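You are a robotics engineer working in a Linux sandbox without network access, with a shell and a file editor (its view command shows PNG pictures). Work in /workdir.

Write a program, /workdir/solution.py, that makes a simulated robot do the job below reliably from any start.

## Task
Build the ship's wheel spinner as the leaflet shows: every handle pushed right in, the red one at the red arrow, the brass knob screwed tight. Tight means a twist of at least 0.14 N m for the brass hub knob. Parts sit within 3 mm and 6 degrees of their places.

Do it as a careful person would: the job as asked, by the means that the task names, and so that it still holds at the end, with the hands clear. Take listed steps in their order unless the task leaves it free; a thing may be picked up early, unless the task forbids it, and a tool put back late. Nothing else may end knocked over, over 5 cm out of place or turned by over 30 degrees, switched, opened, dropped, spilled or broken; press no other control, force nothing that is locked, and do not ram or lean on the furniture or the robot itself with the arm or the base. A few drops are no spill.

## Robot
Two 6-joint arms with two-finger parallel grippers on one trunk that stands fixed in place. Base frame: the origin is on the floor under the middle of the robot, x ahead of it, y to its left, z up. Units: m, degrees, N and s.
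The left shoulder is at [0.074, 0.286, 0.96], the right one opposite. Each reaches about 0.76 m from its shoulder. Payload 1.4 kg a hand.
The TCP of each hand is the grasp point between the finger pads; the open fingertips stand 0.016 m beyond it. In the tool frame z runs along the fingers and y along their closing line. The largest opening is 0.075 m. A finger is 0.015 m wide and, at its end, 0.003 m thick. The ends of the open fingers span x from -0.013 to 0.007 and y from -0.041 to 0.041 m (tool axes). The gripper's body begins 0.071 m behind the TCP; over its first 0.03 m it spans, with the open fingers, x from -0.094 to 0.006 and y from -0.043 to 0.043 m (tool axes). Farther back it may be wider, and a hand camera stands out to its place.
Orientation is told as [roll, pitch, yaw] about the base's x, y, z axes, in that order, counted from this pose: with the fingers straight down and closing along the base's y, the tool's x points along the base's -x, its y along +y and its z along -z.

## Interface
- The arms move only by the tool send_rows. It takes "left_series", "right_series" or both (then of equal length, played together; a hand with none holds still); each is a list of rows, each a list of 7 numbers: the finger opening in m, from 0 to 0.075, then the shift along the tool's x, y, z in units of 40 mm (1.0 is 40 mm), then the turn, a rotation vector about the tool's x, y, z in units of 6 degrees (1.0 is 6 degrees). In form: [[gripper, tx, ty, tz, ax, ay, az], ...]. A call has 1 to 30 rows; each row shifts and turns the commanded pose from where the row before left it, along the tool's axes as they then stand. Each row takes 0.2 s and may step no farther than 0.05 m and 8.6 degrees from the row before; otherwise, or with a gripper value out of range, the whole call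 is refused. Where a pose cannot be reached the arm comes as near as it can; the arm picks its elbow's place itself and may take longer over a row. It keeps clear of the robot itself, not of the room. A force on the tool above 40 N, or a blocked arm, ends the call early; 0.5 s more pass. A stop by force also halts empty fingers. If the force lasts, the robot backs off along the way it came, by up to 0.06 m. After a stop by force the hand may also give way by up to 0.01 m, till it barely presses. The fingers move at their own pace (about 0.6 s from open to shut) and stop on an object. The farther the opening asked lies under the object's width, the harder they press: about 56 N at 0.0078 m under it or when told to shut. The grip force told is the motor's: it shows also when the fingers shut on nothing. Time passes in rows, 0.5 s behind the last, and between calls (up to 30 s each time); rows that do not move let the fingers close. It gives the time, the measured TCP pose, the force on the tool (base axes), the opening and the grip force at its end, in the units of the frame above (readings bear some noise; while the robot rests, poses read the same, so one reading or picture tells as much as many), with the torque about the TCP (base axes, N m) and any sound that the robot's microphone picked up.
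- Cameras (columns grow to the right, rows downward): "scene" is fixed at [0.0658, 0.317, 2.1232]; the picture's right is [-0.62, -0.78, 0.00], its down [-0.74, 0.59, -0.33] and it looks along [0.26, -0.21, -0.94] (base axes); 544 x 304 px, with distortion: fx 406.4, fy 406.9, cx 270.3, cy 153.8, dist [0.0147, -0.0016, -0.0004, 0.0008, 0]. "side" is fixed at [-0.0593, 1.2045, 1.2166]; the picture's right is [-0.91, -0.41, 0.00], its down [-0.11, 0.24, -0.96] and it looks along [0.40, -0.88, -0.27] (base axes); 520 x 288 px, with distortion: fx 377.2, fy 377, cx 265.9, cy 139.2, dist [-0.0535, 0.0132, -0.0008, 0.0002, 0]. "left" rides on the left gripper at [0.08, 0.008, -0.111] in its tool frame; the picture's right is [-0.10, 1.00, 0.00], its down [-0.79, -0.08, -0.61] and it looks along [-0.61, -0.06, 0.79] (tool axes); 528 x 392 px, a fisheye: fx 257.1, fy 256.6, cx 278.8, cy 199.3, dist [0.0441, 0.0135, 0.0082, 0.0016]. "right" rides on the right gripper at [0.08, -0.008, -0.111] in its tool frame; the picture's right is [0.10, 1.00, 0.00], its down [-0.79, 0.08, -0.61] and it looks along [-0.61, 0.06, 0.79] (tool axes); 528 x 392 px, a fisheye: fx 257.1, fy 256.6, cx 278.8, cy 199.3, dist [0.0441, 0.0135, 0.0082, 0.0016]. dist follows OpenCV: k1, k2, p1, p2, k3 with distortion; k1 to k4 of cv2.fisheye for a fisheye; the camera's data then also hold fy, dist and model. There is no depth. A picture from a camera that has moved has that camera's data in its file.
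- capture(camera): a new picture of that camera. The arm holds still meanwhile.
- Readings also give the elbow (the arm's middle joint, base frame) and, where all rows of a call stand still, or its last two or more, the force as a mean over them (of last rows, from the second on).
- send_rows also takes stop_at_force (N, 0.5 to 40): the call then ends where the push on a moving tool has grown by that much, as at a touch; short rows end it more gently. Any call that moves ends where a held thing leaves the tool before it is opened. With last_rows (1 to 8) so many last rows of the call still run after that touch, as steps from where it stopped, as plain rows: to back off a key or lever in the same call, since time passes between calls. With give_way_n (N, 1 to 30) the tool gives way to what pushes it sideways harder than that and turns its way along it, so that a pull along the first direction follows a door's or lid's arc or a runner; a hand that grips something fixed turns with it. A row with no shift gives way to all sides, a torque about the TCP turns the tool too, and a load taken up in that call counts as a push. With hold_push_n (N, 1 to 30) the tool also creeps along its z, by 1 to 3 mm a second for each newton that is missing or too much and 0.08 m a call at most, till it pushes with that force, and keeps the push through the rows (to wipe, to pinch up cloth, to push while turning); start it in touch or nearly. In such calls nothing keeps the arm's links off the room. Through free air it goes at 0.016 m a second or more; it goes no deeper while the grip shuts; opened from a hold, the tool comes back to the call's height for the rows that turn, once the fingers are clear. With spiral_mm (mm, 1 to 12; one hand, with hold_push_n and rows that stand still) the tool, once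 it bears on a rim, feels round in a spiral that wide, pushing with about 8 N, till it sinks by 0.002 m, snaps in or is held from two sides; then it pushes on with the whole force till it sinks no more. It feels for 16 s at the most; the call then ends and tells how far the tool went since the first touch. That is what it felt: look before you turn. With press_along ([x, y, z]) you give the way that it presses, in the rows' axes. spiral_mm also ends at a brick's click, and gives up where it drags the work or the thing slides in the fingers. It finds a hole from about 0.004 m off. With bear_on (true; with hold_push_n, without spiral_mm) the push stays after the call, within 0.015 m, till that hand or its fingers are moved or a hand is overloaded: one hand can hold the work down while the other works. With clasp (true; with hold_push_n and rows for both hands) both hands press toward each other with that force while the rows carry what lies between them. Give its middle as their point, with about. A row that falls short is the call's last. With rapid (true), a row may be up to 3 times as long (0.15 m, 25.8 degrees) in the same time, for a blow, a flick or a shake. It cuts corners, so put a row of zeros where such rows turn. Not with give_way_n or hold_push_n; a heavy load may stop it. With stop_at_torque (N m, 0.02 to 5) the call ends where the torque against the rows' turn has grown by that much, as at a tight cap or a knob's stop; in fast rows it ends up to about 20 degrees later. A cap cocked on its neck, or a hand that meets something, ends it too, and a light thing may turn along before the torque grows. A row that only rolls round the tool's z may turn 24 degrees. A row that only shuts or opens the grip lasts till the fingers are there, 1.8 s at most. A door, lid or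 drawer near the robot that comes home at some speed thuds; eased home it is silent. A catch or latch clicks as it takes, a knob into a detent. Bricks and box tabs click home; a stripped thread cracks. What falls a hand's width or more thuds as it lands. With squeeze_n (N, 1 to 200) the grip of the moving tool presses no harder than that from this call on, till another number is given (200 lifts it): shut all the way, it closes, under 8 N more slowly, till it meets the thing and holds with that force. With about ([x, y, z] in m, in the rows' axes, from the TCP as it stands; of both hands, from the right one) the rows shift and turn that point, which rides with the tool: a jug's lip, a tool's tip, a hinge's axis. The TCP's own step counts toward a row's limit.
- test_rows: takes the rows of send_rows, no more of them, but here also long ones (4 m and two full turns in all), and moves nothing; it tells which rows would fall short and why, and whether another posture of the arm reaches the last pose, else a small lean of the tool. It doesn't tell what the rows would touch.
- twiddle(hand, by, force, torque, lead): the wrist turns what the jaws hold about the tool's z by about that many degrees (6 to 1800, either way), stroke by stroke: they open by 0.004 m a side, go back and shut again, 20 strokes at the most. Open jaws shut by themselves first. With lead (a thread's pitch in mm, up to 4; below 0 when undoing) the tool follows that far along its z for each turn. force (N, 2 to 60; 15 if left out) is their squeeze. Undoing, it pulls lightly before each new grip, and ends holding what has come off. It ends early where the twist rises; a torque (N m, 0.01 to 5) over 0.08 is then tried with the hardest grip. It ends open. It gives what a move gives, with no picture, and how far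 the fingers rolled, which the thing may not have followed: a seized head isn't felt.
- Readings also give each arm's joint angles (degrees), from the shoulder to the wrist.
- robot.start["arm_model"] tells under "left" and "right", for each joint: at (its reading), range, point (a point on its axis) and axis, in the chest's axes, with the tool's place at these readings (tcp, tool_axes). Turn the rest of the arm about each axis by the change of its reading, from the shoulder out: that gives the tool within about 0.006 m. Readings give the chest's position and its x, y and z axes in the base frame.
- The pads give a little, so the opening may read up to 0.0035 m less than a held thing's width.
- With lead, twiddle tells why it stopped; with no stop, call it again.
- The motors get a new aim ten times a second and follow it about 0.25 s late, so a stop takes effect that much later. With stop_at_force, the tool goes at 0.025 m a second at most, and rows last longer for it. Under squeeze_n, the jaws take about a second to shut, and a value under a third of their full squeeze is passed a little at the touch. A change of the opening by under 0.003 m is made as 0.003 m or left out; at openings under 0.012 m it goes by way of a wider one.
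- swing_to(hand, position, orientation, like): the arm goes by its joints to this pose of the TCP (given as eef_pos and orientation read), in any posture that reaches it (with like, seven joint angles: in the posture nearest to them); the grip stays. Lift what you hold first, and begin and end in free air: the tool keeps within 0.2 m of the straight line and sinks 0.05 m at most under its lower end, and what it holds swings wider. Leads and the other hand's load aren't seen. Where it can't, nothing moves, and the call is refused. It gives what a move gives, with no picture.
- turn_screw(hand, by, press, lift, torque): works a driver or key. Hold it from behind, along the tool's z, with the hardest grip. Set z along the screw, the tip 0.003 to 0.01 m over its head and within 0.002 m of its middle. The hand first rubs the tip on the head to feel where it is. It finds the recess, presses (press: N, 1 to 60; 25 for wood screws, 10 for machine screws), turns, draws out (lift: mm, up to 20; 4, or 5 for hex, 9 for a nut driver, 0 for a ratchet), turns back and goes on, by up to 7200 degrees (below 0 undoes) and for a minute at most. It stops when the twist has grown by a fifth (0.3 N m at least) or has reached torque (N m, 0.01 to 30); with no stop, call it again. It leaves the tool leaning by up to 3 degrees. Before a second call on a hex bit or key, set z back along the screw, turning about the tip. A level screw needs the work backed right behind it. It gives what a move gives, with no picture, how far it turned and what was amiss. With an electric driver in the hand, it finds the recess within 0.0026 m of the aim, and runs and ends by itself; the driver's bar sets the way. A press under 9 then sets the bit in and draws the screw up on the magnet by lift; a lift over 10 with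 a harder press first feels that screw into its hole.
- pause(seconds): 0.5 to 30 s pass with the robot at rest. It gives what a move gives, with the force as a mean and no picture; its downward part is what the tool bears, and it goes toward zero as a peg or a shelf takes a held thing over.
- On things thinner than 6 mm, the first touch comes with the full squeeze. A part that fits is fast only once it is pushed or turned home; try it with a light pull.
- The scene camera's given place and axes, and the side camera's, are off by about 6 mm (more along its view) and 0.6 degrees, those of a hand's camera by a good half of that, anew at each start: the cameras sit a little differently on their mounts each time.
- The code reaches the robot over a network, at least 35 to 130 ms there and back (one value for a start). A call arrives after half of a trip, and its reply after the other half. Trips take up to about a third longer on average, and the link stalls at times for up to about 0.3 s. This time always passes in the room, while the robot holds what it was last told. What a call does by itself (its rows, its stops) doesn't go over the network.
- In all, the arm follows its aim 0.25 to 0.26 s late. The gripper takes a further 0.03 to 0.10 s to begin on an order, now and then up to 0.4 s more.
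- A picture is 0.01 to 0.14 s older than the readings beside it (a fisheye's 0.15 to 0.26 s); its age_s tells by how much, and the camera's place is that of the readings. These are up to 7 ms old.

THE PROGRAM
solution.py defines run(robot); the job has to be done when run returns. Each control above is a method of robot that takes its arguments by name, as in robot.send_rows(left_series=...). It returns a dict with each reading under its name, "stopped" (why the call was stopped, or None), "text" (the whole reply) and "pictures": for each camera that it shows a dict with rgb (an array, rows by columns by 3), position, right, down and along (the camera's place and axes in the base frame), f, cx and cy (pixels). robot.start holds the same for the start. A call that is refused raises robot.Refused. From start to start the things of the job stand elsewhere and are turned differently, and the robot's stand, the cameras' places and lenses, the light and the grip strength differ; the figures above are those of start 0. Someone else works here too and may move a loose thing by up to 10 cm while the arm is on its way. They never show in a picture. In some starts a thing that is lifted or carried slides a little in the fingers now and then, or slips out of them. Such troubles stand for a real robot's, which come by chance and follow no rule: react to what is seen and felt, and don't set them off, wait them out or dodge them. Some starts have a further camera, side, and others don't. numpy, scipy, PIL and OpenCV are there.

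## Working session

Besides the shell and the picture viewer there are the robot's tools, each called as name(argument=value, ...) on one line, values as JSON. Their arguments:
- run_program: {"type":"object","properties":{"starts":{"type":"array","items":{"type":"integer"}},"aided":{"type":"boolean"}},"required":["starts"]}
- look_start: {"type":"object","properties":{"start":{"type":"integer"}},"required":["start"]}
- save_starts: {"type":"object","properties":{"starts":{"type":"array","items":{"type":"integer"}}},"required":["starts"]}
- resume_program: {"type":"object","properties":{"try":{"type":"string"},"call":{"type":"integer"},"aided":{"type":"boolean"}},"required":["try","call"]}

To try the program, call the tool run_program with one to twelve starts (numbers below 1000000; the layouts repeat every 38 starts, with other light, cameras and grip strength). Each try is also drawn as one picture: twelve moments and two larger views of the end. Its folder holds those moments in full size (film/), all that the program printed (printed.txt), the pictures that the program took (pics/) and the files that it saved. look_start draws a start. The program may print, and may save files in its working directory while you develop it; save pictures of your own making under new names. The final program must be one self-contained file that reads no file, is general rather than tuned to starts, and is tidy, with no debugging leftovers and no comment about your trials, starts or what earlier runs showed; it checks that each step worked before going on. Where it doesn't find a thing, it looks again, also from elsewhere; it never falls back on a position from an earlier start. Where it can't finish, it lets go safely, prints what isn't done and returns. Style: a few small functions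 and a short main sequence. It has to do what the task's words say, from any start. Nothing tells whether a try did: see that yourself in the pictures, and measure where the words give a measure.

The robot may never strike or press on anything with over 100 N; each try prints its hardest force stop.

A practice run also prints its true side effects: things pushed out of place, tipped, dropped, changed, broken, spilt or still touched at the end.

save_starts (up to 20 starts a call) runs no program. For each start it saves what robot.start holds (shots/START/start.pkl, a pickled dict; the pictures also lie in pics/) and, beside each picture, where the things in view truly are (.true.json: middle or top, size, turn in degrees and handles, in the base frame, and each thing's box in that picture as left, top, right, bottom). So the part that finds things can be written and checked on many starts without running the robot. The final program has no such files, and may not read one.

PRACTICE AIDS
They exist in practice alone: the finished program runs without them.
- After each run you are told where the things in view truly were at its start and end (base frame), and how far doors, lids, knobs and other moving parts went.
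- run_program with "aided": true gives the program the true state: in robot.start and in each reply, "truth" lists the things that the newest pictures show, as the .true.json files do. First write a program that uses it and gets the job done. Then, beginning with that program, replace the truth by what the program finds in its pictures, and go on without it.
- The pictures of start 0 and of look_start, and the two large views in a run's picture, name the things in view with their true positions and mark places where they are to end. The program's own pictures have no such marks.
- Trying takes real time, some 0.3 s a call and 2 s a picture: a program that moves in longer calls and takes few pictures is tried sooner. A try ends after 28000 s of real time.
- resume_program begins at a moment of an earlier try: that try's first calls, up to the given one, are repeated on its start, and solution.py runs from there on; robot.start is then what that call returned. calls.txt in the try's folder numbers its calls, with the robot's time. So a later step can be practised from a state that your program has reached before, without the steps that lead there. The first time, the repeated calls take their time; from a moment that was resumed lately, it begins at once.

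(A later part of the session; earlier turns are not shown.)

```bash
cd /workdir && cat src/h_knob.py src/i_handles.py
```

```text
# ---------------------------------------------------------------- the knob

KNOB_WIDTH, KNOB_OPENING = 0.0305, 0.048
ON_THREAD, SCREWED_DOWN = 0.0555, 0.048        # the knob's foot over the disc
ON_AXIS = [0.0001, 0.0001, 0.003, 0, 0, 0]


def knob_grip(knob, heading, lean):
    return held_pose(knob[:3, 3] + 0.012 * Z, heading, lean) @ shift(z=-0.01)


def on_axle(job, height):
    return shift(*job.base[:2, 3], DISC_TOP + height)


def ground(job, T):
    """The height of what lies under a place."""
    if np.all(abs(apply(inv(job.board), T[:3, 3])[:2]) < (0.12, 0.135)):
        return BOARD_TOP
    return DISC_TOP if apart(T, job.base) < 0.112 else TABLE


def see_board(job, hand, view):
    """Finds the handle board, and levels the hand by it."""
    board = sight(view, BOARD, job.board)
    if board is not None:
        job.board = hand.level(view, board, BOARD_TOP)
    return board is not None


def landmarks(job, place):
    """The ways to level a hand near a place, the better one first."""
    by_board = ground(job, place) == BOARD_TOP or apart(place, job.base) > 0.25
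    return (see_board, see_spinner) if by_board else (see_spinner, see_board)


def along_sight(camera, T, height):
    """Slides a pose along a camera's line of sight to a height."""
    ray = (T - camera)[:3, 3]
    return shift(*ray * (height - T[2, 3]) / ray[2]) @ T


def find_knob(job, hand, from_here=True):
    for view in views(hand, job.knob, from_here):
        if any(see(job, hand, view) for see in landmarks(job, job.knob)):
            T = sight(view, KNOB, job.knob, 0.15)
            if T is not None:
                job.knob = track(view, KNOB, along_sight(view.pose, T, ground(job, T)))[0]
                say('  knob', desc(job.knob), truly('brass'))
                return job.knob
    raise Failed("the knob is not to be seen")


def pick_knob(job, hand, lean):
    hand.opening = KNOB_OPENING

    def grip_on(knob):
        return knob_grip(knob, hand.bearing(knob), lean)

    knob = approach(hand, job.knob, grip_on, lambda _: find_knob(job, hand), (0.07, 0.03))
    take(hand, grip_on(knob), KNOB_WIDTH)
    held = inv(hand.pose) @ track(hand.look(), KNOB, knob)[0]
    hand.held = shift(y=-held[1, 3]) @ held
    say('  held', desc(hand.held))


def free_spot(job):
    """A clear place on the table between the handle board and the base, for both hands."""
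    def room(spot):
        x, y, _ = abs(apply(inv(job.board), spot[:3, 3]))
        return min(apart(spot, job.base) - 0.112, np.hypot(max(x - 0.12, 0), max(y - 0.135, 0)), 0.05)

    spots = [upright(job.front @ shift(x, y), TABLE) for x, y in product(np.arange(-0.115, 0, 0.01), np.arange(0, 0.4, 0.01))]
    return max(spots, key=lambda spot: room(spot) - 0.05 * max(apart(spot, shift(*hand.root)) for hand in (job.left, job.right)))


def pass_knob(job):
    """The right hand sets the knob down where the left hand reaches it."""
    hand, spot = job.right, free_spot(job)
    lean = easiest(LEANS, lambda lean: [(hand, above(knob_grip(T, hand.bearing(T), lean), h))
                                        for T in (job.knob, spot) for h in (0, 0.07)], lambda lean: 0.1 * lean)
    say('pass', lean, desc(spot))
    pick_knob(job, hand, lean)
    spot = free_spot(job)

    def aim(height):
        T = knob_grip(spot, hand.bearing(spot), lean)
        return shift(*(above(spot, height) - T @ hand.held)[:3, 3]) @ T

    hand.travel(aim(0.015), TABLE + 0.075)
    hand.push(-Z, 3, 10)
    job.knob = spot
    let_go(hand, KNOB_OPENING)
    park(hand)


def fetch_knob(job, lean):
    """Gets the knob into the left hand, with the right hand's help where it lies too far off."""
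    def left_reaches():
        return job.left.ease(above(knob_grip(job.knob, job.left.bearing(job.knob), lean), 0.05)) > 0

    if job.fallen is not None:
        job.knob, job.fallen = upright(job.fallen, TABLE), None
    finder, other = (job.left, job.right) if job.knob[1, 3] > job.base[1, 3] - 0.16 else (job.right, job.left)
    park(other)
    find_knob(job, finder, False)
    if left_reaches():
        park(job.right)
    else:
        park(job.left)
        pass_knob(job)
    pick_knob(job, job.left, lean)


def see_held_knob(job):
    """Finds the base and the knob in the hand; returns the height of the knob's foot over the disc."""
    hand = job.left
    view = hand.look()
    if not see_spinner(job, hand, view.without(hand.pose @ hand.held, [KNOB_SHAPE])):
        raise Failed("the base is not to be seen under the knob")
    view.pose = hand.pose @ hand.mount
    knob, share = track(view, KNOB, hand.pose @ hand.held, ON_AXIS)
    if share < 0.25:
        raise Failed("the knob is not to be seen in the hand")
    hand.held = inv(hand.pose) @ knob
    say('  over stud', round(share, 2), desc(shift(*-on_axle(job, 0)[:3, 3]) @ knob), truly('brass'))
    return knob[2, 3] - DISC_TOP


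def start_knob(job, heading, lean):
    """Sets the held knob over the stud. Where it lands on the stud's top, that tells how far it is from the camera."""
    hand = job.left

    def aim(place):
        T = knob_grip(place, heading, lean)
        return shift(*(place - T @ hand.held)[:3, 3]) @ T

    for height in (0.025, 0.008):
        hand.travel(aim(on_axle(job, STUD_TOP + height)), CLEAR + 0.015)
        see_held_knob(job)
    for tries in range(24):
        place = on_axle(job, STUD_TOP + 0.004) @ shift(*0.0001 * tries * radial(137.5 * tries))
        for _ in range(12):
            hand.play(hand.line(aim(place)))
            if np.linalg.norm((hand.pose @ hand.held - place)[:3, 3] * (1, 1, 0.25)) < 0.0007:
                break
        say('  hover', desc(shift(*-place[:3, 3]) @ hand.pose @ hand.held))
        hand.push(-Z, 5, 8)
        height = see_held_knob(job)
        if height < STUD_TOP - 0.0025:
            job.knob, job.started, hand.held = on_axle(job, ON_THREAD), True, None
            return
        on_top = along_sight(hand.pose @ hand.mount, hand.pose @ hand.held, DISC_TOP + min(STUD_TOP, height + 0.0005))
        hand.held = inv(hand.pose) @ on_top
    raise Failed("the knob does not go onto the stud")


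def see_knob_on_stud(job):
    """Finds the base and the knob on the stud; returns the height of the knob's foot over the disc."""
    view = find_spinner(job, job.left)
    knob, share = track(view, KNOB, on_axle(job, job.knob[2, 3] - DISC_TOP), ON_AXIS)
    say('  knob height', round(share, 2), round(knob[2, 3] - DISC_TOP, 4), truly('brass'))
    if share < 0.25:
        job.started, job.fallen = False, job.base
        raise Failed("the knob is not on its stud")
    job.knob = knob
    return knob[2, 3] - DISC_TOP


def twist(job, degrees, torque, home):
    """Turns the gripped knob clockwise, drawing the base back to its home; tells whether the torque stopped it."""
    hand = job.left
    back = np.clip((home - job.base)[:2, 3], -0.005, 0.005) * degrees / 100
    hand.play([shift(*back * f) @ about(job.base, -degrees * f) @ hand.pose for f in np.linspace(0, 1, 21)[1:]],
              stop_at_torque=torque)
    say('twist', degrees, hand.stopped and hand.stopped[:50], hand.torque)
    return bool(hand.stopped) and "torque" in hand.stopped


def screw_knob(job, heading, lean, swing):
    """Runs the knob down stroke by stroke. It is tight once it stalls the wrist or takes the base along."""
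    hand, home, down = job.left, job.base, False
    for _ in range(80):
        if hand.opening > 0:
            if hand.miss(knob_grip(job.knob, heading, lean)) > 0.002:
                hand.move(knob_grip(job.knob, heading, lean), 0.002)
            hand.grip(0)
        facing = yaw(job.base)
        stalled = twist(job, 14, 0.3, home) if down else twist(job, 2 * swing, 0.2, home)
        hand.grip(KNOB_OPENING - 0.005)
        hand.move(knob_grip(job.knob, heading, lean), 0.004)
        height = see_knob_on_stud(job)
        resists = (stalled or wrap(facing - yaw(job.base)) > 4) and height < SCREWED_DOWN + 0.0015
        if resists and down:
            return
        down = resists or down and stalled
    raise Failed("the knob does not get tight")


def fit_knob(job):
    hand = job.left
    bearing = hand.bearing(job.base)
    lean, swing = easiest(
        product(LEANS, (30, 40, 50)),
        lambda way: [(hand, knob_grip(on_axle(job, h), bearing + a, way[0])) for h in (0.045, 0.09) for a in (-way[1], way[1])],
        lambda way: 0.2 * way[0] - 0.1 * way[1])
    say('lean, swing', lean, swing)
    if job.started:
        hand.opening = KNOB_OPENING
        approach(hand, job.knob, lambda T: knob_grip(T, bearing + swing, lean),
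                 lambda _: on_axle(job, see_knob_on_stud(job)), [0.04])
    else:
        fetch_knob(job, lean)
        start_knob(job, bearing + swing, lean)
    screw_knob(job, bearing + swing, lean, swing)
    let_go(hand, KNOB_OPENING)


# ---------------------------------------------------------------- the handles

HANDLE_WIDTH, HANDLE_OPENING = 0.0165, 0.038
HOME = PEG_TIP - COLLAR         # how deep a peg goes
PUSH = 8                        # N
REVERSED = turn(Z, 180)
IN_HOLE = [0.004, 0.0005, 0.0002, 0, 1, 3]


def handle_grip(handle, lean):
    return held_pose(apply(handle, (-0.0025, 0, 0)), yaw(handle), lean) @ shift(z=-0.009)


def in_hole(wheel, depth):
    """The pose of a handle whose peg is so deep in the hole on the wheel's x axis."""
    return wheel @ shift(RIM_OUT + PEG_TIP - depth, 0, -WHEEL_THICK / 2) @ turn(Z, 180)


def find_arrow(job):
    """Takes the hole at the red arrow as the one to work on."""
    job.left.opening = OPEN
    for view in views(job.left, job.wheel, False):
        if see_spinner(job, job.left, view):
            marks = arrow_marks(view, job.wheel)
            say('marks', marks)
            if marks.max() > max(0.7, np.sort(marks)[-2] + 0.3):
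                job.wheel = job.wheel @ turn(Z, 60 * np.argmax(marks))
                return
    raise Failed("the red arrow is not to be seen")


def present_hole(job):
    """The left hand turns the hole toward the right arm, and then keeps hold of the rim."""
    hand = job.left
    for _ in range(8):
        hold = job.right.bearing(job.base) + 30
        left_to_go = (yaw(job.wheel) - hold - 150 + 12) % 360 - 12
        angle = min(range(30, 360, 60), key=lambda a: abs(wrap(yaw(job.wheel) + a - hold - min(left_to_go, 48))))
        stroke = wrap(yaw(job.wheel) + angle - hold)
        lean = easiest(LEANS, lambda lean: [(hand, above(rim_grip(seat_of(job), hold + a, -1, lean), h))
                                            for a in (0, stroke) for h in (0, 0.045)], lambda lean: 0.1 * lean)
        say('present', round(left_to_go), round(stroke), lean)

        def see(_):
            find_spinner(job, hand)
            return upright(job.wheel, DISC_TOP + WHEEL_TOP)

        hand.opening = RIM_OPENING
        wheel = approach(hand, job.wheel, lambda T: rim_grip(T, angle, -1, lean), see, [0.045])
        take(hand, rim_grip(wheel, angle, -1, lean), RIM_WIDTH)
        stroke = wrap(yaw(wheel) + angle - hold)
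        hand.play([about(wheel, -a) @ hand.pose for a in np.linspace(0, stroke, int(abs(stroke) / 6) + 2)[1:]])
        job.wheel = about(wheel, -stroke) @ job.wheel
        if not see_spinner(job, hand, hand.look()):
            raise Failed("the wheel is not to be seen in the hand")
        if abs(wrap(yaw(job.wheel) - hold - 150)) < 12:
            return
        let_go(hand, RIM_OPENING)
    raise Failed("the wheel does not turn")


def centred(held):
    """A handle's pose in the tool's axes, as the fingers line it up midway between them."""
    x, y = unit(held[:3, 0] * [1, 0, 1]), Y * np.sign(held[1, 1])
    return pose(held[:3, 3] * [1, 0, 1], np.column_stack([x, y, np.cross(x, y)]))


def stray_handle(job, colour, place, from_here=True):
    """The handle of a colour that lies about nearest to a place, or None."""
    for view in views(job.right, place, from_here):
        if any([see(job, job.right, view) for see in landmarks(job, place)[::-1]]):
            view, found = view.without(job.wheel, WHEEL_SHAPES, 3), []
            for k in range(job.handles):
                view = view.without(in_hole(job.wheel @ turn(Z, -60 * (k + 1)), HOME), HANDLE_SHAPES, 4)
            for T in search(view, upright(place, BOARD_TOP + LYING), 0.17, HANDLE, 5):
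                T = along_sight(view.pose, T, ground(job, T) + LYING)
                T, share = max((track(view, HANDLE, guess) for guess in (T, T @ shift(-0.012) @ REVERSED)), key=lambda f: f[1])
                say('    stray', round(share, 2), desc(T), handle_colour(view, T))
                if share > HANDLE.enough and handle_colour(view, T) == colour:
                    found.append(T)
            if found:
                return min(found, key=lambda T: apart(T, place))


def lay_back(job, colour, empty):
    """Finds a handle that lies about and lays it into one of the empty cradles."""
    hand = job.right

    def see(*places, from_here=True):
        for place in places:
            T = stray_handle(job, colour, place, from_here)
            if T is not None:
                return T
        raise Failed(f"no {colour} handle is to be seen")

    def cost(option):
        return 0.1 * option[1] + 8 * (apart(handle @ option[0] @ shift(0.04), job.base) < RIM_OUT + 0.02)

    def grip_on(T):
        return above(handle_grip(T @ way, lean), 0.002)

    park(job.left)
    handle = see(in_hole(seat_of(job) @ turn(Z, hand.bearing(job.base) + 180), 0), job.board, from_here=False)
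    way, lean, cradle = easiest(
        product((np.eye(4), REVERSED), (0, *LEANS), empty),
        lambda o: [(hand, above(handle_grip(T @ o[0], o[1]), h)) for T in (handle, job.board @ o[2]) for h in (0, 0.05)], cost)
    say('lay back', desc(handle), yaw(way), lean)
    handle = approach(hand, handle, grip_on, see, (0.07, 0.035))
    take(hand, grip_on(handle), HANDLE_WIDTH)
    hand.held = centred(inv(hand.pose) @ handle)
    hand.move(above(hand.pose, 0.06), 0.01, 0.01)
    gaze(hand, job.board)
    for height in (0.05, 0.02, 0.001):
        see_board(job, hand, hand.look())
        hand.travel(above(job.board @ cradle, height) @ inv(hand.held), CLEAR, 0.002)
    let_go(hand, HANDLE_OPENING)


def find_handle(job, colour):
    """A cradle that holds a handle of a colour."""
    job.right.opening = HANDLE_OPENING
    for _ in range(3):
        empty = {}
        for view in views(job.right, job.board @ shift(-0.03), False):
            if see_board(job, job.right, view):
                seen = [handle_colour(view, job.board @ cradle) for cradle in CRADLES]
                say('  cradles', seen)
                if colour in seen:
                    return CRADLES[seen.index(colour)]
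                empty.update({k: CRADLES[k] for k in range(6) if seen[k] == "none"})
        if empty:
            lay_back(job, colour, empty.values())
    raise Failed(f"no {colour} handle is to be had")


def handle_lean(job, handle):
    places = (handle, in_hole(seat_of(job) @ turn(Z, job.right.bearing(job.base) + 180), HOME + 0.01))
    return easiest(LEANS[2:], lambda lean: [(job.right, above(handle_grip(T, lean), h)) for T in places for h in (0, 0.05)]
                   + [(job.right, handle_grip(places[1], lean - 6))],
                   lambda lean: 0.3 * lean)


def pick_handle(job, colour, cradle):
    hand, lean = job.right, handle_lean(job, job.board @ cradle)
    say('handle lean', lean)

    def see(_):
        for view in views(hand, job.board):
            if see_board(job, hand, view) and handle_colour(view, job.board @ cradle) == colour:
                return job.board @ cradle
        raise Failed("a handle has left its cradle")

    def grip_on(T):
        return handle_grip(T @ shift(0.0012 * min(job.failures, 2)), lean)

    handle = approach(hand, job.board @ cradle, grip_on, see, (0.06, 0.025))
    take(hand, grip_on(handle), HANDLE_WIDTH)
    hand.held = centred(inv(hand.pose) @ handle)
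    say('  held', desc(hand.held))
    hand.move(above(hand.pose, 0.025), 0.01, 0.008)


def see_held_handle(job, gripped):
    """Finds the hole and the handle in the hand; returns the peg's tip in the axes of the hole."""
    hand = job.right
    view = hand.look()
    handle, share = track(view, HELD_HANDLE, hand.pose @ gripped)
    say('    in hand', round(share, 2), desc(inv(gripped) @ inv(hand.pose) @ handle))
    if share > 0.35:
        hand.held = inv(hand.pose) @ handle
    if not see_spinner(job, hand, view.without(hand.pose @ hand.held, HANDLE_SHAPES, 1), False):
        raise Failed("the base is not to be seen under the handle")
    tip = apply(inv(in_hole(job.wheel, 0)) @ hand.pose @ hand.held, (PEG_TIP, 0, 0)) - PEG_TIP * X
    say('  tip', (tip * 1e3).round(1), truly_in())
    return tip


def try_hole(job, gripped, aside):
    """Aims the peg a little aside of the hole's middle and pushes; tells whether it went in."""
    hand = job.right
    for depth, within in ((-0.015, 0.003), (-0.003, 0.0008)):
        for _ in range(6):
            hand.move(in_hole(job.wheel, depth) @ shift(0, *aside) @ inv(hand.held), within, 0.01)
            if np.hypot(*(see_held_handle(job, gripped)[1:] - aside) * (1, 0.7)) < within:
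                break
    for force in (PUSH, PUSH + 2):
        hand.push(in_hole(job.wheel, 0)[:3, 0], force, 12)
        depth, _, rise = see_held_handle(job, gripped)
        say('pushed', force, round(depth * 1e3, 1), round(rise * 1e3, 1))
        if depth < 0.0025 or rise < -0.012:
            return False
        if depth > HOME - 0.0025:
            break
    return depth > HOME - 0.005


def insert_handle(job):
    """The peg is aimed high, since it slides down under the push, and differently each time that it meets the rim."""
    hand, gripped = job.right, job.right.held
    hand.travel(above(in_hole(job.wheel, -0.04), 0.015) @ inv(gripped), TABLE + 0.075)
    see_held_handle(job, gripped)
    for aside in ((0, 2), (0, 2), (0, 3.5), (1.2, 2.5), (-1.2, 2.5), (0, 0)):
        try:
            if try_hole(job, gripped, np.array(aside) / 1000):
                job.started, hand.held = True, None
                return
        finally:
            if hand.held is not None:
                hand.move(in_hole(job.wheel, -0.02) @ inv(hand.held), 0.005, 0.008)
        see_spinner(job, job.left, job.left.look())
        see_held_handle(job, gripped)
    raise Failed("a handle does not go into its hole")


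def handle_depth(job, view):
    """How deep a handle is seen in the hole, or None."""
    handle, share = max((track(view, HANDLE, in_hole(job.wheel, depth), IN_HOLE) for depth in (HOME, HOME / 2)),
                        key=lambda found: found[1])
    depth = (inv(in_hole(job.wheel, 0)) @ handle)[0, 3]
    say('  depth', round(share, 2), round(depth * 1e3, 1), truly_in())
    return depth if share > 0.35 else None


def push_again(job):
    """Takes hold of a handle that stands proud, and pushes harder than before."""
    hand, lean = job.right, handle_lean(job, in_hole(job.wheel, HOME))
    hand.opening = HANDLE_OPENING
    hand.travel(above(handle_grip(in_hole(job.wheel, HOME), lean), 0.045), CLEAR, 0.006)
    view = hand.look()
    depth = handle_depth(job, view) if see_spinner(job, hand, view, False) else None
    if depth is not None:
        take(hand, handle_grip(in_hole(job.wheel, depth), lean), HANDLE_WIDTH)
        hand.push(in_hole(job.wheel, 0)[:3, 0], PUSH + 4 * job.failures, 10)


def check_handle(job):
    """Looks from above whether the handle is right in."""
    job.left.opening = OPEN
    for view in views(job.left, job.wheel, False):
        depth = handle_depth(job, view) if see_spinner(job, job.left, view) else None
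        if depth is not None and depth < HOME - 0.0015:
            raise Failed("a handle is not right in")
        if depth is not None:
            return
    job.started = False
    raise Failed("a handle is not in its hole")


def fit_handle(job):
    if job.started:
        present_hole(job)
        push_again(job)
    else:
        colour = "brown" if job.handles else "red"
        cradle = find_handle(job, colour)
        present_hole(job)
        pick_handle(job, colour, cradle)
        insert_handle(job)
    let_go(job.right, HANDLE_OPENING)
    gaze(job.right, job.board @ shift(-0.03))
    let_go(job.left, RIM_OPENING)
    check_handle(job)
    job.wheel, job.handles = job.wheel @ turn(Z, 60), job.handles + 1


# ---------------------------------------------------------------- the job

def attempt(job, step):
    """Does a step; where it fails, the hands let go and stand back, and it is tried again."""
    job.fallen, job.started, job.failures = None, False, 0
    while True:
        try:
            say('==', step.__name__)
            return step(job)
        except Failed as why:
            say('FAILED', step.__name__, why)
            if isinstance(why, Slipped):
                job.fallen = why.place
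            stand_back(job.right)
            stand_back(job.left)
            job.failures += 1
            if job.failures == 6:
                raise


def run(robot):
    job = Job(robot)
    try:
        for step in (survey, mount_wheel, fit_knob, find_arrow, *[fit_handle] * 6):
            attempt(job, step)
    except Failed as why:
        print("Not done:", why)
    stand_back(job.right)
    stand_back(job.left)
```

```bash
cd /workdir && cat src/a_geom.py src/b_view.py src/c_fit.py src/d_models.py src/e_search.py hooks.py ed.py
```

```text
from collections import namedtuple
from contextlib import suppress
from copy import copy
from itertools import product

import cv2
import numpy as np
from numpy.linalg import inv
from scipy.ndimage import gaussian_filter1d, map_coordinates
from scipy.spatial.transform import Rotation

X, Y, Z = np.eye(3)
OPEN = 0.075


# ---------------------------------------------------------------- geometry

def pose(position=(0, 0, 0), rotation=np.eye(3)):
    T = np.eye(4)
    T[:3, :3], T[:3, 3] = rotation, position
    return T


def shift(x=0.0, y=0.0, z=0.0):
    return pose((x, y, z))


def turn(axis, degrees):
    return pose(rotation=Rotation.from_rotvec(np.radians(degrees) * np.asarray(axis, float)).as_matrix())


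def above(T, height):
    return shift(z=height) @ T


def about(centre, degrees, axis=Z):
    """A turn about an axis through a pose."""
    return shift(*centre[:3, 3]) @ turn(axis, degrees) @ shift(*-centre[:3, 3])


def apply(T, points):
    return np.asarray(points, float) @ T[:3, :3].T + T[:3, 3]


def apart(A, B):
    return np.hypot(*(A[:2, 3] - B[:2, 3]))


def rotvec(T):
    return Rotation.from_matrix(T[:3, :3]).as_rotvec()


def nudge(step):
    return pose(step[:3], Rotation.from_rotvec(step[3:6]).as_matrix())


def unit(v):
    return v / np.maximum(np.linalg.norm(v, axis=-1, keepdims=True), 1e-12)


def wrap(degrees, period=360.0):
    return (degrees + period / 2) % period - period / 2


def azimuth(v):
    return np.degrees(np.arctan2(v[1], v[0]))


def yaw(T):
    return azimuth(T[:3, 0])


def tilt(T):
    return np.degrees(np.arccos(np.clip(T[2, 2], -1, 1)))


def upright(T, height):
    """A pose stood level at a height."""
    return shift(*T[:2, 3], height) @ turn(Z, yaw(T))


def radial(degrees):
    a = np.radians(degrees)
    return np.stack([np.cos(a), np.sin(a), 0 * a], -1)


DOWN = turn(Y, 180)


def tool_pose(position, orientation):
    return pose(position, Rotation.from_euler("xyz", orientation, degrees=True).as_matrix()) @ DOWN


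# ---------------------------------------------------------------- pictures

class View:
    """A picture with its camera, placed in the base frame as the robot reads it."""

    def __init__(self, picture):
        self.rgb = picture["rgb"].astype(np.float32)
        axes = np.column_stack([picture[k] for k in ("right", "down", "along")])
        self.pose = pose(picture["position"], Rotation.from_matrix(axes).as_matrix())
        self.focal = np.array([picture["f"], picture.get("fy", picture["f"])])
        self.middle = np.array([picture["cx"], picture["cy"]])
        self.dist = np.asarray(picture.get("dist", np.zeros(5)), float)
        self.fisheye = picture.get("model") == "fisheye"
        self.clear = np.ones(self.rgb.shape[:2], np.float32)

    def project(self, points):
        p = apply(inv(self.pose), points)
        if self.fisheye:
            r = np.maximum(np.hypot(p[..., 0], p[..., 1]), 1e-9)
            t = np.minimum(np.arctan2(r, p[..., 2]), 1.5)
            xy = p[..., :2] * (t * np.polyval([*self.dist[3::-1], 1], t * t) / r)[..., None]
        else:
            k1, k2, p1, p2, k3 = self.dist
            x, y = np.moveaxis(p[..., :2] / np.maximum(p[..., 2:], 1e-3), -1, 0)
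            r2 = np.minimum(x * x + y * y, 2.0)
            g = 1 + r2 * (k1 + r2 * (k2 + r2 * k3))
            xy = np.stack([x * g + 2 * p1 * x * y + p2 * (r2 + 2 * x * x),
                           y * g + 2 * p2 * x * y + p1 * (r2 + 2 * y * y)], -1)
        return xy * self.focal + self.middle

    def sample(self, image, pixels):
        return map_coordinates(image, [pixels[..., 1], pixels[..., 0]], order=1, cval=0.0)

    def plan(self, centre, half, step):
        """The picture laid onto the centre pose's xy plane, and where that plane is seen."""
        line = np.arange(-round(half / step), round(half / step) + 1) * step
        x, y = np.meshgrid(line, line)
        pixels = self.project(apply(centre, np.stack([x, y, 0 * x], -1))).astype(np.float32)
        return [cv2.remap(image, pixels, None, cv2.INTER_LINEAR) for image in (self.rgb, self.clear)]

    def without(self, T, shapes, margin=2):
        """This view with some shapes masked out."""
        view = copy(self)
        view.clear = self.clear * (1 - silhouette(self, T, shapes, margin))
        return view


def redness(rgb):
    return rgb[..., 0]


def lightness(rgb):
    return 40 * np.log(rgb[..., 0] + 12)


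def yellowness(rgb):
    return rgb[..., 1] - rgb[..., 2]


def warmth(rgb):
    return (rgb[..., 0] - rgb[..., 2]) / 2


def brownness(rgb):
    return rgb[..., 0] - 1.3 * rgb[..., 1]


def ratio(rgb, a, b):
    return np.log((rgb[..., a] + 8) / (rgb[..., b] + 8))


def brassiness(rgb):
    return rgb[..., 1] - 1.7 * rgb[..., 2]


def greenness(rgb):
    return rgb[..., 1]


def liveliness(rgb):
    return rgb.max(-1) - rgb.min(-1) / 2


def circle(radius, height=0.0, first=0.0, last=360.0, count=48):
    return radial(np.linspace(first, last, count)) * radius + Z * height


def segment(a, b, count):
    return np.linspace(a, b, count)


def box(low, high):
    return np.stack(np.meshgrid(*zip(low, high)), -1).reshape(-1, 3)


def lathe(profile):
    """Corners of a turned shape about z, from (height, radius) pairs."""
    return np.vstack([circle(r, z, count=37)[:-1] for z, r in profile])


def outline(view, T, corners, gap=3.0):
    """The silhouette of a convex shape, anticlockwise as seen, with a point every `gap` pixels."""
    rays = unit(corners - apply(inv(T), view.pose[:3, 3]))
    ahead = unit(unit(rays).max(0) + unit(rays).min(0))
    right = unit(np.cross(ahead, np.eye(3)[np.argmin(abs(ahead))]))
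    flat = rays @ np.column_stack([right, np.cross(right, ahead)]) / np.maximum(rays @ ahead, 0.02)[:, None]
    order = cv2.convexHull(np.float32(1000 * flat), returnPoints=False).ravel()
    order = np.r_[order, order[0]]
    way = np.r_[0, np.cumsum(np.linalg.norm(np.diff(rays[order], axis=0), axis=1))] * view.focal[0]
    at = np.linspace(0, way[-1], max(int(way[-1] / gap), 12))
    return np.column_stack([np.interp(at, way, c) for c in corners[order].T])


def flanks(view, T, profile, count):
    """The two side edges of a shape turned about x, from (x, radius) pairs."""
    along = np.linspace(profile[0][0], profile[-1][0], count)
    radius = np.interp(along, *zip(*profile))
    eye = apply(inv(T), view.pose[:3, 3])
    half = np.arccos(np.clip((radius + np.gradient(radius, along) * (eye[0] - along)) / np.hypot(*eye[1:]), -0.5, 0.5))
    angles = [np.arctan2(eye[2], eye[1]) + side * half for side in (1, -1)]
    return [np.column_stack([along, radius * np.cos(a), radius * np.sin(a)])[::way] for a, way in zip(angles, (1, -1))]


def silhouette(view, T, shapes, margin=0):
    mask = np.zeros(view.clear.shape, np.uint8)
    for corners in shapes:
        pixels = view.project(apply(T, outline(view, T, corners)))
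        cv2.fillPoly(mask, [np.round(pixels * 16).astype(np.int32)], 1, shift=4)
    grow = cv2.dilate if margin > 0 else cv2.erode
    return grow(mask, np.ones((2 * abs(margin) + 1,) * 2, np.uint8)).astype(np.float32)


def seek_edges(view, T, lines, span):
    """For each model point the strongest edge across its line.

    A line is (points, colour measure, mask or None); the measure is higher on its left as seen.
    Returns the points, the edges' pixels, their normals, and which points have an edge.
    """
    offsets = np.arange(-span - 2, span + 2.01, 0.5)
    found = []
    for points, measure, free in lines:
        pixels = view.project(apply(T, points))
        normals = unit(np.gradient(pixels, axis=0))[:, ::-1] * [1, -1]
        across = pixels[:, None] + normals[:, None] * offsets[:, None]
        colours = np.stack([view.sample(view.rgb[..., c], across) for c in range(3)], -1)
        slope = 2 * gaussian_filter1d(measure(colours), 1.5, axis=1, order=1, mode="nearest")
        peak = np.argmax((slope * (1 - 0.4 * (offsets / span) ** 2))[:, 4:-4], axis=1) + 4
        rows = np.arange(len(peak))
        a, b, c = (slope[rows, peak + k] for k in (-1, 0, 1))
        offset = offsets[peak] + 0.5 * np.clip(0.5 * (a - c) / np.minimum(a - 2 * b + c, -1e-6), -2, 2)
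        edges = pixels + normals * offset[:, None]
        clear = view.clear if free is None else view.clear * free
        seen = view.sample(clear, pixels) > 0.99
        good = (b > 2.5) & (b > 0.95 * np.maximum(a, c)) & (view.sample(view.clear, edges) > 0.99)
        found.append((points[seen], edges[seen], normals[seen], good[seen]))
    return [np.concatenate(part) for part in zip(*found)]


# A model in a view, with its slack: how far its pose may be off along and about its own axes (m and degrees).
Body = namedtuple("Body", "view pose model slack")
FIXED = [0, 0, 0, 0, 0, 0]
FLAT = [0.01, 0.01, 0, 0, 0, 8]
LOOSE = [0.015, 0.015, 0.015, 5, 5, 8]


def fit(bodies, spans, common=FIXED):
    """Moves models onto the edges in a picture: each by its own slack, and all together by a common one.

    Returns for each its pose and the share of its visible edge points that agree with it.
    """
    view, first = bodies[0].view, bodies[0].pose
    slack = np.ravel(np.array([common] + [body.slack for body in bodies]) * np.r_[1, 1, 1, np.radians([1, 1, 1])])
    basis = np.diag(slack)[slack > 0]

    def placed(amounts):
        group, *own = map(nudge, (amounts @ basis).reshape(-1, 6))
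        return [first @ group @ inv(first) @ body.pose @ step for body, step in zip(bodies, own)]

    def misses(amounts):
        pixels = view.project(np.vstack([apply(T, found[0]) for T, found in zip(placed(amounts), sought)]))
        return np.sum((pixels - edges) * normals, axis=1)

    amounts = np.zeros(len(basis))
    for span in spans:
        lines = [body.model(body.view, T) for body, T in zip(bodies, placed(amounts))]
        sought = [seek_edges(body.view, T, own, span) for body, T, own in zip(bodies, placed(amounts), lines)]
        _, edges, normals, good = (np.concatenate(part) for part in zip(*sought))
        if good.sum() < 10:
            return [(body.pose, 0.0) for body in bodies]
        miss = misses(amounts)
        slopes = np.column_stack([(misses(amounts + e / 1000) - miss) * 1000 for e in np.eye(len(basis))])
        for _ in range(8):
            weighted = slopes.T * good / (1 + (miss / max(span / 4, 0.5)) ** 2) ** 1.5
            change = -np.linalg.solve(weighted @ slopes + np.eye(len(basis)), weighted @ miss + amounts)
            amounts, miss = amounts + change, miss + slopes @ change
    agreeing = np.split(good & (abs(miss) < 0.8), np.cumsum([len(found[0]) for found in sought])[:-1])
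    return [(T, agree.sum() / max(len(agree), 0.15 * sum(len(line[0]) for line in own), 20))
            for T, agree, own in zip(placed(amounts), agreeing, lines)]


# ---------------------------------------------------------------- the parts

TABLE = 0.76
DISC_TOP, BOARD_TOP = TABLE + 0.016, TABLE + 0.009
WHEEL_THICK, WHEEL_TOP = 0.022, 0.046       # the top of the mounted wheel, over the disc
STUD_TOP = 0.0595
RIM_IN, RIM_OUT = 0.066, 0.086
LYING = 0.0082                              # a handle's axis over what it lies on
COLLAR, PEG_TIP = 0.016, 0.031              # along a handle, from its middle

CRADLES = [shift(x, y, 0.019) @ turn(Z, 90) for y in (0.0632, -0.0618) for x in (-0.022, -0.08, 0.036)]
BOARD_SHAPE = box((-0.12, -0.135, -0.009), (0.12, 0.135, 0))
POST = [lathe([(0, 0.0265), (0.012, 0.015)]), lathe([(0.012, 0.015), (0.024, 0.016)]),
        lathe([(0.024, 0.007), (STUD_TOP, 0.005)])]
KNOB_SHAPE = lathe([(0.005, 0.0151), (0.0163, 0.0156), (0.0211, 0.0115), (0.023, 0.004)])
KNOB_FOOT = lathe([(-0.002, 0.009), (0.003, 0.009)])
BULB, NECK, PEG = (apply(turn(Y, 90), lathe(profile)) for profile in (
    [(-0.031, 0.005), (-0.024, 0.009), (-0.007, 0.0083), (0.0085, 0.0052)],
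    [(0.0085, 0.0052), (0.012, 0.0075), (COLLAR, 0.0075)],
    [(COLLAR, 0.005), (0.030, 0.005), (PEG_TIP, 0.004)]))
HANDLE_SHAPES = [BULB, NECK, PEG]
RIM_HULL = lathe([(0, 0.0845), (-0.002, 0.0867), (-0.02, 0.0867), (-WHEEL_THICK, 0.0855)])
HUB = lathe([(0, 0.022), (-WHEEL_THICK, 0.022)])
SPOKE_PROFILE = [(0.022, 0.0065), (0.027, 0.0065), (0.0315, 0.0045), (0.0445, 0.007), (0.058, 0.0045), (0.062, 0.0065)]
SPOKE_AXES = [turn(Z, a) @ shift(z=-WHEEL_THICK / 2) for a in range(0, 360, 60)]
SPOKES = [apply(axis @ turn(Y, 90), lathe(SPOKE_PROFILE)) for axis in SPOKE_AXES]
RIM = [np.vstack([circle(r, z, a, a + 20, 3) for r in (RIM_IN, RIM_OUT) for z in (0, -WHEEL_THICK)])
       for a in range(0, 360, 20)]
WHEEL_SHAPES = RIM + SPOKES + [HUB]

# A finger in the tool's axes: at each z, the x of its slanted edge and its thickness.
FINGER_Z = np.array([-62, -41, -25, -13, -1, 5, 12, 16]) / 1000
FINGER_BACK = np.array([-58, -43, -33, -25.7, -18.1, -13.3, -7.3, -3]) / 1000
FINGER_THICK = np.array([27, 19.4, 12.7, 7.7, 5.5, 4.4, 3.1, 2.5]) / 1000


def finger_edge(z, side, opening, outer):
    x = np.full(len(z), 0.006) if outer else np.interp(z, FINGER_Z, FINGER_BACK)
    return np.column_stack([x, side * (opening / 2 + outer * np.interp(z, FINGER_Z, FINGER_THICK)), z])


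def gripper_shapes(opening):
    shapes = [box((-0.094, -0.06, -0.105), (0.008, 0.06, -0.061))]
    for side in (1, -1):
        for z in (FINGER_Z[:4], FINGER_Z[3:]):
            outer = finger_edge(z, side, opening, True)
            inner = outer * [1, 0, 1] + [0, side * opening / 2, 0]
            shapes.append(np.vstack([outer, inner, finger_edge(z, side, opening, False)]))
    return shapes


def fingers_model(view, T):
    lines = []
    for side in (1, -1):
        lines.append((finger_edge(np.linspace(0.011, -0.03, 24), side, OPEN, False)[::-side], liveliness, None))
        lines.append((finger_edge(np.linspace(0.012, -0.04, 36), side, OPEN, True)[::side], liveliness, None))
    return lines


def base_model(view, T):
    """The dial's white border and the edges of its eight fields."""
    free = 1 - silhouette(view, T, POST, 2)
    lines = [(circle(0.109, count=140), redness, free)]
    for k in range(8):
        lines.append((segment(0.032 * radial(45 * k), 0.102 * radial(45 * k), 24)[::1 if k % 2 else -1], redness, free))
    return lines


def board_model(view, T):
    return [(outline(view, T, BOARD_SHAPE, 4), warmth, None)]


def hole_edge(angle):
    around = np.linspace(2 * np.pi, 0, 25)
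    return apply(turn(Z, angle), np.column_stack(
        [np.full(25, RIM_OUT), 0.0054 * np.cos(around), 0.0054 * np.sin(around) - WHEEL_THICK / 2]))


def wheel_model(view, T):
    """The outline, the brass inlay, the spokes and the holes that face the camera."""
    lines = [(outline(view, T, RIM_HULL, 6), brownness, None),
             (circle(0.080, count=120), yellowness, None), (circle(0.0735, count=120)[::-1], yellowness, None)]
    free = 1 - silhouette(view, T, RIM + [HUB, lathe([(0, 0.017), (0.035, 0.017)])], 2)
    for axis in SPOKE_AXES:
        lines += [(apply(axis, edge), brownness, free) for edge in flanks(view, T @ axis, SPOKE_PROFILE, 20)]
    eye = apply(inv(T), view.pose[:3, 3])
    for angle in range(0, 360, 60):
        if unit(eye - RIM_OUT * radial(angle)) @ radial(angle) > 0.45:
            lines.append((hole_edge(angle), lightness, None))
    return lines


def handle_model(view, T):
    bulb, neck = (1 - silhouette(view, T, [shape], 1) for shape in (BULB, NECK))
    return [(outline(view, T, BULB, 2), brownness, neck), (outline(view, T, NECK, 2), brownness, bulb)]


def held_handle_model(view, T):
    return handle_model(view, T) + [(outline(view, T, PEG, 2), warmth, 1 - silhouette(view, T, [BULB, NECK], 1))]


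def knob_model(view, T):
    """The knob's outline, and the near side of its shoulder."""
    near = azimuth(apply(inv(T), view.pose[:3, 3]))
    return [(outline(view, T, KNOB_SHAPE, 2), brassiness, 1 - silhouette(view, T, [KNOB_FOOT], 1)),
            (circle(0.0155, 0.0163, near - 55, near + 55, 16), greenness, None)]


# ---------------------------------------------------------------- searching

def match(image, seen, template, weight):
    """Normalised correlation of a template with the seen part of an image, lower where little is seen."""
    def over(a, b):
        return cv2.filter2D(np.float64(a), -1, np.float64(b), borderType=cv2.BORDER_CONSTANT)

    count = np.maximum(over(seen, weight), 1e-6)
    mean_i, mean_t = over(seen * image, weight) / count, over(seen, weight * template) / count
    spread_i = over(seen * image ** 2, weight) / count - mean_i ** 2
    spread_t = over(seen, weight * template ** 2) / count - mean_t ** 2
    both = over(seen * image, weight * template) / count - mean_i * mean_t
    return both / np.sqrt((np.abs(spread_i) + 0.004) * (np.abs(spread_t) + 1e-3)) * np.sqrt(count / max(weight.sum(), 1))


def search(view, near, reach, part, count):
    """The likeliest poses of a part within `reach` of a pose, in that pose's plane."""
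    rgb, seen = view.plan(near, reach + part.size, part.step)
    image = part.tone(rgb)
    line = np.arange(-round(part.size / part.step), round(part.size / part.step) + 1) * part.step
    grid = np.stack([*np.meshgrid(line, line), np.zeros((len(line),) * 2)], -1)
    eye = apply(inv(near), view.pose[:3, 3])
    scores = np.array([match(image, seen, *part.draw(*np.moveaxis(apply(back, grid), -1, 0)[:2], apply(back, eye)))
                       for back in (turn(Z, -a) for a in part.yaws)])
    rows, columns = (np.indices(image.shape) - len(image) // 2) * part.step
    best = np.where(np.hypot(rows, columns) <= reach, scores.max(0), -1)
    found = []
    for _ in range(count):
        at = np.unravel_index(np.argmax(best), best.shape)
        if best[at] > 0.25:
            found.append(near @ shift(columns[at], rows[at]) @ turn(Z, part.yaws[np.argmax(scores[:, at[0], at[1]])]))
        best[np.hypot(rows - rows[at], columns - columns[at]) < 0.028] = -1
    return found


def draw_base(x, y, eye):
    r, field = np.hypot(x, y), (np.degrees(np.arctan2(y, x)) // 45 % 4).astype(int)
    return np.where(r < 0.109, np.array([0.5, 1, 0.1, 1])[field], 0.05), (r > 0.035) & (r < 0.13)


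def draw_board(x, y, eye):
    beyond = np.maximum(abs(x) - 0.12, abs(y) - 0.135)
    return 1.0 * (beyond < 0), abs(beyond) < 0.03


def draw_shapes(shapes, margin):
    """Draws what the shapes cover of their xy plane, seen from the eye, and a margin (mm) around it."""
    def draw(x, y, eye):
        image = np.zeros((601, 601), np.uint8)
        for corners in shapes:
            flat = eye[:2] + (corners[:, :2] - eye[:2]) * eye[2] / np.maximum(eye[2] - corners[:, 2:], 0.01)
            cv2.fillConvexPoly(image, cv2.convexHull(np.int32(flat * 1000 + 300.5)), 1)
        at = np.int32(y * 1000 + 300.5), np.int32(x * 1000 + 300.5)
        return 1.0 * image[at], cv2.distanceTransform(1 - image, cv2.DIST_L2, 3)[at] < margin
    return draw


def dial_tone(rgb):
    return rgb[..., 0] / 200


def pine_tone(rgb):
    return np.clip(ratio(rgb, 0, 2) + 0.8, 0, 1)


def brown_tone(rgb):
    return np.clip((ratio(rgb, 0, 1) - 0.25) / 0.4, 0, 1)


def brass_tone(rgb):
    return np.clip((ratio(rgb, 1, 2) - 0.6) / 0.6, 0, 1)


# How a part is searched for (its tone, its picture, half that picture's size, its grain, its turns) and then
# fitted (its edges, the turn at which they repeat, its slack, the share of the edges that must agree).
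Part = namedtuple("Part", "name tone draw size step yaws model period slack enough")
BASE = Part("base", dial_tone, draw_base, 0.13, 0.004, range(0, 180, 10), base_model, 90, LOOSE, 0.7)
BOARD = Part("handle board", pine_tone, draw_board, 0.2, 0.006, range(-30, 31, 6), board_model, 180, LOOSE, 0.6)
WHEEL = Part("wheel", brown_tone, draw_shapes(WHEEL_SHAPES, 20), 0.14, 0.003, range(-30, 30, 6), wheel_model, 60, LOOSE, 0.5)
KNOB = Part("knob", brass_tone, draw_shapes([KNOB_SHAPE], 14), 0.07, 0.002, [0], knob_model, 360, FLAT, 0.4)
HANDLE = Part("handle", brown_tone, draw_shapes([BULB, NECK], 8), 0.05, 0.002, range(0, 360, 15), handle_model, 360, FLAT, 0.45)
HELD_HANDLE = HANDLE._replace(model=held_handle_model, slack=[0.002, 0, 0.0015, 0, 3, 0])


def track(view, part, guess, slack=None):
    """Fits a part near a guess, searching first narrowly and then more widely for its edges."""
    body = Body(view, guess, part.model, part.slack if slack is None else slack)
    return max((fit([body], spans)[0] for spans in ((5, 3, 2, 2), (16, 12, 8, 5, 3, 2, 2))), key=lambda found: found[1])


def find(view, part, near, reach, count=2):
    """The places of a part that the picture bears out, the best first: (pose, share) pairs."""
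    found = []
    for T, share in sorted((track(view, part, T) for T in search(view, near, reach, part, count)), key=lambda f: -f[1]):
        if share >= part.enough and all(apart(T, other) > 0.035 for other, _ in found):
            found.append((T, share))
    return found


def sight(view, part, near, reach=0.13):
    """The pose of a part that was last seen at `near`, or None."""
    T, share = track(view, part, near)
    if share < part.enough + 0.15:
        T, share = max([(T, share)] + find(view, part, near, reach), key=lambda found: found[1])
    say('   ', part.name, round(share, 2), desc(T))
    if share >= part.enough:
        return T @ turn(Z, part.period * round(wrap(yaw(near) - yaw(T)) / part.period))


def arrow_marks(view, T):
    """How red the wheel's inlay is over each spoke."""
    spots = np.array([apply(turn(Z, a), box((0.0735, -0.002, 0), (0.078, 0.002, 0))) for a in range(0, 360, 60)])
    return np.mean(view.sample(ratio(view.rgb, 0, 1) * view.clear, view.project(apply(T, spots))), axis=1)


def handle_colour(view, T):
    """What is seen where a handle would be at T: "red", "brown" or "none"; None if the place is hidden."""
    tone, bulb = ratio(view.rgb, 0, 1), silhouette(view, T, [BULB], -1)
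    around = silhouette(view, T, [BULB], 10) - silhouette(view, T, HANDLE_SHAPES, 3)
    inside, outside = (tone[mask * view.clear > 0] for mask in (bulb, around))
    if len(inside) < max(0.7 * bulb.sum(), 40) or len(outside) < 40:
        return None
    if np.median(inside) < np.median(outside) + 0.11:
        return "none"
    return "red" if np.median(inside) > 0.95 else "brown"


# ======== dev hooks
import pickle as _pk, time as _time, traceback as _tb
np.set_printoptions(precision=4, suppress=True, linewidth=200)
_LOG = dict(calls=[], fits=[], notes=[])
def desc(T): return f"{(T[:3,3]*1e3).round(1)} tilt {np.degrees(np.cross(Z,T[:3,2]))[:2].round(1)} yaw {azimuth(T[:3,0]):.1f}"
class _Proxy:
    def __init__(s, r): s._r = r; s.n = 0; s.start = r.start; s.Refused = r.Refused; s.last = r.start
    def __getattr__(s, k):
        f = getattr(s._r, k)
        def g(**a):
            s.n += 1
            try: r = f(**a)
            except s.Refused as e:
                say(f'  {k} REFUSED {e}'); _LOG['calls'].append((s.n, k, a, dict(text=str(e)))); raise
            _LOG['calls'].append((s.n, k, a, {x: y for x, y in r.items() if x != 'pictures'}))
            if k != 'capture': s.last = r
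            else: s.truth = r.get('truth'); s.pic = s.n
            if r.get('stopped') and VERBOSE: say(f'  {k} stopped: {str(r["stopped"])[:160]}')
            return r
        return g
VERBOSE = True
_fit = fit
def fit(bodies, spans, common=FIXED):
    res = _fit(bodies, spans, common)
    for (view, guess, model, slack), (T, q) in zip(bodies, res):
        if hasattr(view, 'tag') and getattr(model, '__name__', '') != 'fingers_model':
            _LOG['fits'].append(dict(tag=view.tag, pose=view.pose.copy(), clear=cv2.imencode('.png', np.uint8(view.clear * 255))[1], guess=guess, T=T, q=q, model=getattr(model, '__name__', '?'), joint=len(bodies) > 1))
    return res
_look = Hand.look
def _look2(self, *a, **k):
    v = _look(self, *a, **k); v.tag = (self.robot.n, self.name)
    _LOG['notes'].append(dict(tag=v.tag, pose=v.pose.copy(), tool=self.pose, read=self.read, mount=self.mount, width=self.width, truth=self.robot.truth))
    return v
Hand.look = _look2
_F = None
def say(*a):
    global _F
    if _F is None: _F = open('log.txt', 'w')
    print(f'#{_P.n}', *a, file=_F, flush=True)
_attempt = attempt
def attempt(job, step):
    _LOG.setdefault('jobs', {})[_P.n] = dict({k: v for k, v in vars(job).items() if k not in ('left', 'right')},
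        **{h.name: {k: (list(v) if k == 'mounts' else copy(v)) for k, v in vars(h).items() if k != 'robot'} for h in (job.left, job.right)})
    return _attempt(job, step)
def saved_job(robot, run, n):
    d = _pk.load(open(f'/workdir/runs/{run}/log.pkl', 'rb'))['jobs'][n]; job = Job.__new__(Job); vars(job).update(d)
    for name in ('left', 'right'):
        h = Hand.__new__(Hand); vars(h).update(d[name]); h.robot = robot; h.note(robot.start); setattr(job, name, h)
    return job
_run = run
def run(robot):
    global _P
    _P = _Proxy(robot); t = _time.process_time()
    try: _run(_P)
    except Exception: print(_tb.format_exc())
    print('calls', _P.n, 'cpu', round(_time.process_time() - t), 'robot time', _P.last.get('time_s'))
    _pk.dump(_LOG, open('log.pkl', 'wb'))

def restore(robot, run, n):
    log = _pk.load(open(f'/workdir/runs/{run}/log.pkl', 'rb')); hands = []
    model = _pk.load(open('/workdir/shots/0/start.pkl', 'rb'))
    for name in ('left', 'right'):
        note = [x for x in log['notes'] if x['tag'][1] == name and x['tag'][0] <= n][-1]
        h = Hand.__new__(Hand); h.robot, h.name = robot, name
        h.root = np.array(model["chest position"]) + np.array(model["arm_model"][name]["point"][0]) * [1, 1, 0]
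        h.tilt = note['tool'][:3, :3] @ note['read'][:3, :3].T; h.offset = note['tool'][:3, 3] - note['read'][:3, 3]
        h.mount = h.told_mount = note['mount']; h.mounts = [(2, h.mount)] * 30
        rows = [c[2][name + '_series'] for c in log['calls'] if c[0] <= n and name + '_series' in c[2]]
        h.opening = rows[-1][-1][0] if rows else OPEN
        h.note(robot.start); hands.append(h)
    return hands, log
def true(name):
    return next((t for t in _P.truth or [] if t['name'].startswith(name)), None)
def truly(name):
    t = true(name)
    return t and f"<{name[:4]} {t['centre'][0]*1e3:.0f} {t['centre'][1]*1e3:.0f} {t['centre'][2]*1e3:.0f} y{t['yaw']:.0f} t{t['tilt']}>"
def truly_in():
    w = true('ship'); H = [t for t in _P.truth or [] if 'wheel handle' in t['name']]
    if not w or not H: return ''
    d = [np.array(t['centre']) - w['centre'] for t in H]
    return '<depths ' + ' '.join(f'{117 - np.hypot(*v[:2]) * 1e3:.1f}/{v[2]*1e3:.0f}' for v in d if np.hypot(*v[:2]) < .17) + '>'

def restore_job(robot, run, n):
    "a job from the fits of a logged run, at call n"
    (L, R), log = restore(robot, run, n)
    job = Job.__new__(Job); job.left, job.right = L, R
    F = [f for f in log['fits'] if f['tag'][0] <= n]
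    base, wheel = [[f for f in F if f['model'] == m and f['joint']][-1]['T'] for m in ('base_model', 'wheel_model')]
    job.base = upright(base, DISC_TOP); job.wheel = job.base @ inv(base) @ wheel
    job.board = job.front = upright([f for f in F if f['model'] == 'board_model'][-1]['T'], BOARD_TOP)
    job.fallen, job.started, job.handles, job.knob = None, 0, 0, None
    L.held = R.held = None
    return job, log
def told():
    return ' | '.join(l[:260] for l in _P.last['text'].split('\n') if l and not l.startswith(('left', 'right', 'time', 'chest', 'truth')))
def sub(f,a,b,c=1):
    s=open('src/'+f).read(); assert a in s,(f,a); open('src/'+f,'w').write(s.replace(a,b,c))
def cut(f,a,b,new):
    "replace from a up to (not including) b (None: the end)"
    s=open('src/'+f).read(); i=s.index(a); j=len(s) if b is None else s.index(b,i); open('src/'+f,'w').write(s[:i]+new+s[j:])
```

```bash
cd /workdir && cp -r src src_v4 && python3 lg.py 031_start91 0 70 | cut -c1-220; cat mm.py lg.py st.py | head -80
```

```text
#0 == survey
#7 == mount_wheel
#10 grip [90, -1, 20] -13
#19 take 0.0217 0.0017
#24 FAILED mount_wheel the wheel is not to be seen in the hand
#27 send_rows stopped: stopped in row 1 (left hand): the force on the tool passed its limit at 50 N (the readings are from after the stop); the commanded pose is now the measured one
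#31 == mount_wheel
#34 grip [90, -1, 25] -13
#43 take 0.0215 0.0015
#49 over seat [-3.2 2.5 59. ] tilt [0.9 -0.7] yaw -14.0 <numb 513 4 797 y-81 t0> <ship 510 6 869 y-13 t1>
#52 over seat [-0.7 -1.2 59.1] tilt [0.3 0. ] yaw -13.8 <numb 513 4 797 y-81 t0> <ship 513 3 869 y-12 t0>
#56 over seat [1.1 -0.5 40.2] tilt [0.4 0.5] yaw -13.1 <numb 513 4 797 y-81 t0> <ship 514 4 851 y-12 t0>
#62 over seat [-1.1 -0.1 26.7] tilt [0.1 0. ] yaw -13.5 <numb 513 4 797 y-81 t0> <ship 512 5 837 y-12 t0>
#68 over seat [0.4 0.2 28.5] tilt [-0.1 -0. ] yaw -13.4 <numb 513 4 797 y-81 t0> <ship 513 5 839 y-12 t1>
exec(open('dev.py').read())
# mm.py cols scale crop run:n ...
cols,sc=int(sys.argv[1]),float(sys.argv[2]); crop=None if sys.argv[3]=='-' else list(map(int,sys.argv[3].split(',')))
R={}; ims=[]
for a in sys.argv[4:]:
    d,ns=a.split(':'); r=R.setdefault(d,Run(glob.glob('runs/'+d)[0]))
    for n in ns.split(','):
        i=r.show(int(n),2 if sc<=2 else int(sc),crop)
        ims.append(cv2.resize(i,None,fx=sc/2,fy=sc/2,interpolation=cv2.INTER_AREA) if sc<2 else i)
grid(ims,cols)
# lg.py run [from to] : the log without the fit lines
import sys,glob,re
d=sorted(glob.glob('runs/'+sys.argv[1]+'*'))
a,b=(int(sys.argv[2]),int(sys.argv[3])) if len(sys.argv)>3 else (0,1e9)
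pat=sys.argv[4] if len(sys.argv)>4 else r'^#\d+ (?!   )'
for r in d:
    if len(d)>1: print('--',r)
    for l in open(r+'/log.txt'):
        m=re.match(r'#(\d+)',l)
        if m and a<=int(m[1])<=b and re.search(pat,l): print(re.sub(r' +',' ',l.rstrip()).replace('[ ','[')[:190])
import glob, re, sys
for d in sorted(glob.glob(f'runs/{sys.argv[1]}*')):
    L = open(d + '/log.txt').read().split('\n')
    g = lambda p: [l for l in L if re.search(p, l)]
    steps = g('== '); 
    print(d[9:], 'stud', len(g('hover')), 'seat', len(g('over seat')), 'strokes', len(g(' twist ')), 'pushes', len(g('pushed')),
          'depths', ' '.join(l.split()[3] for l in g(r'^#\d+   depth')), '|', '; '.join(l[:110] for l in g('FAILED|REFUSED|stopped: (?!.*torque)')))
```

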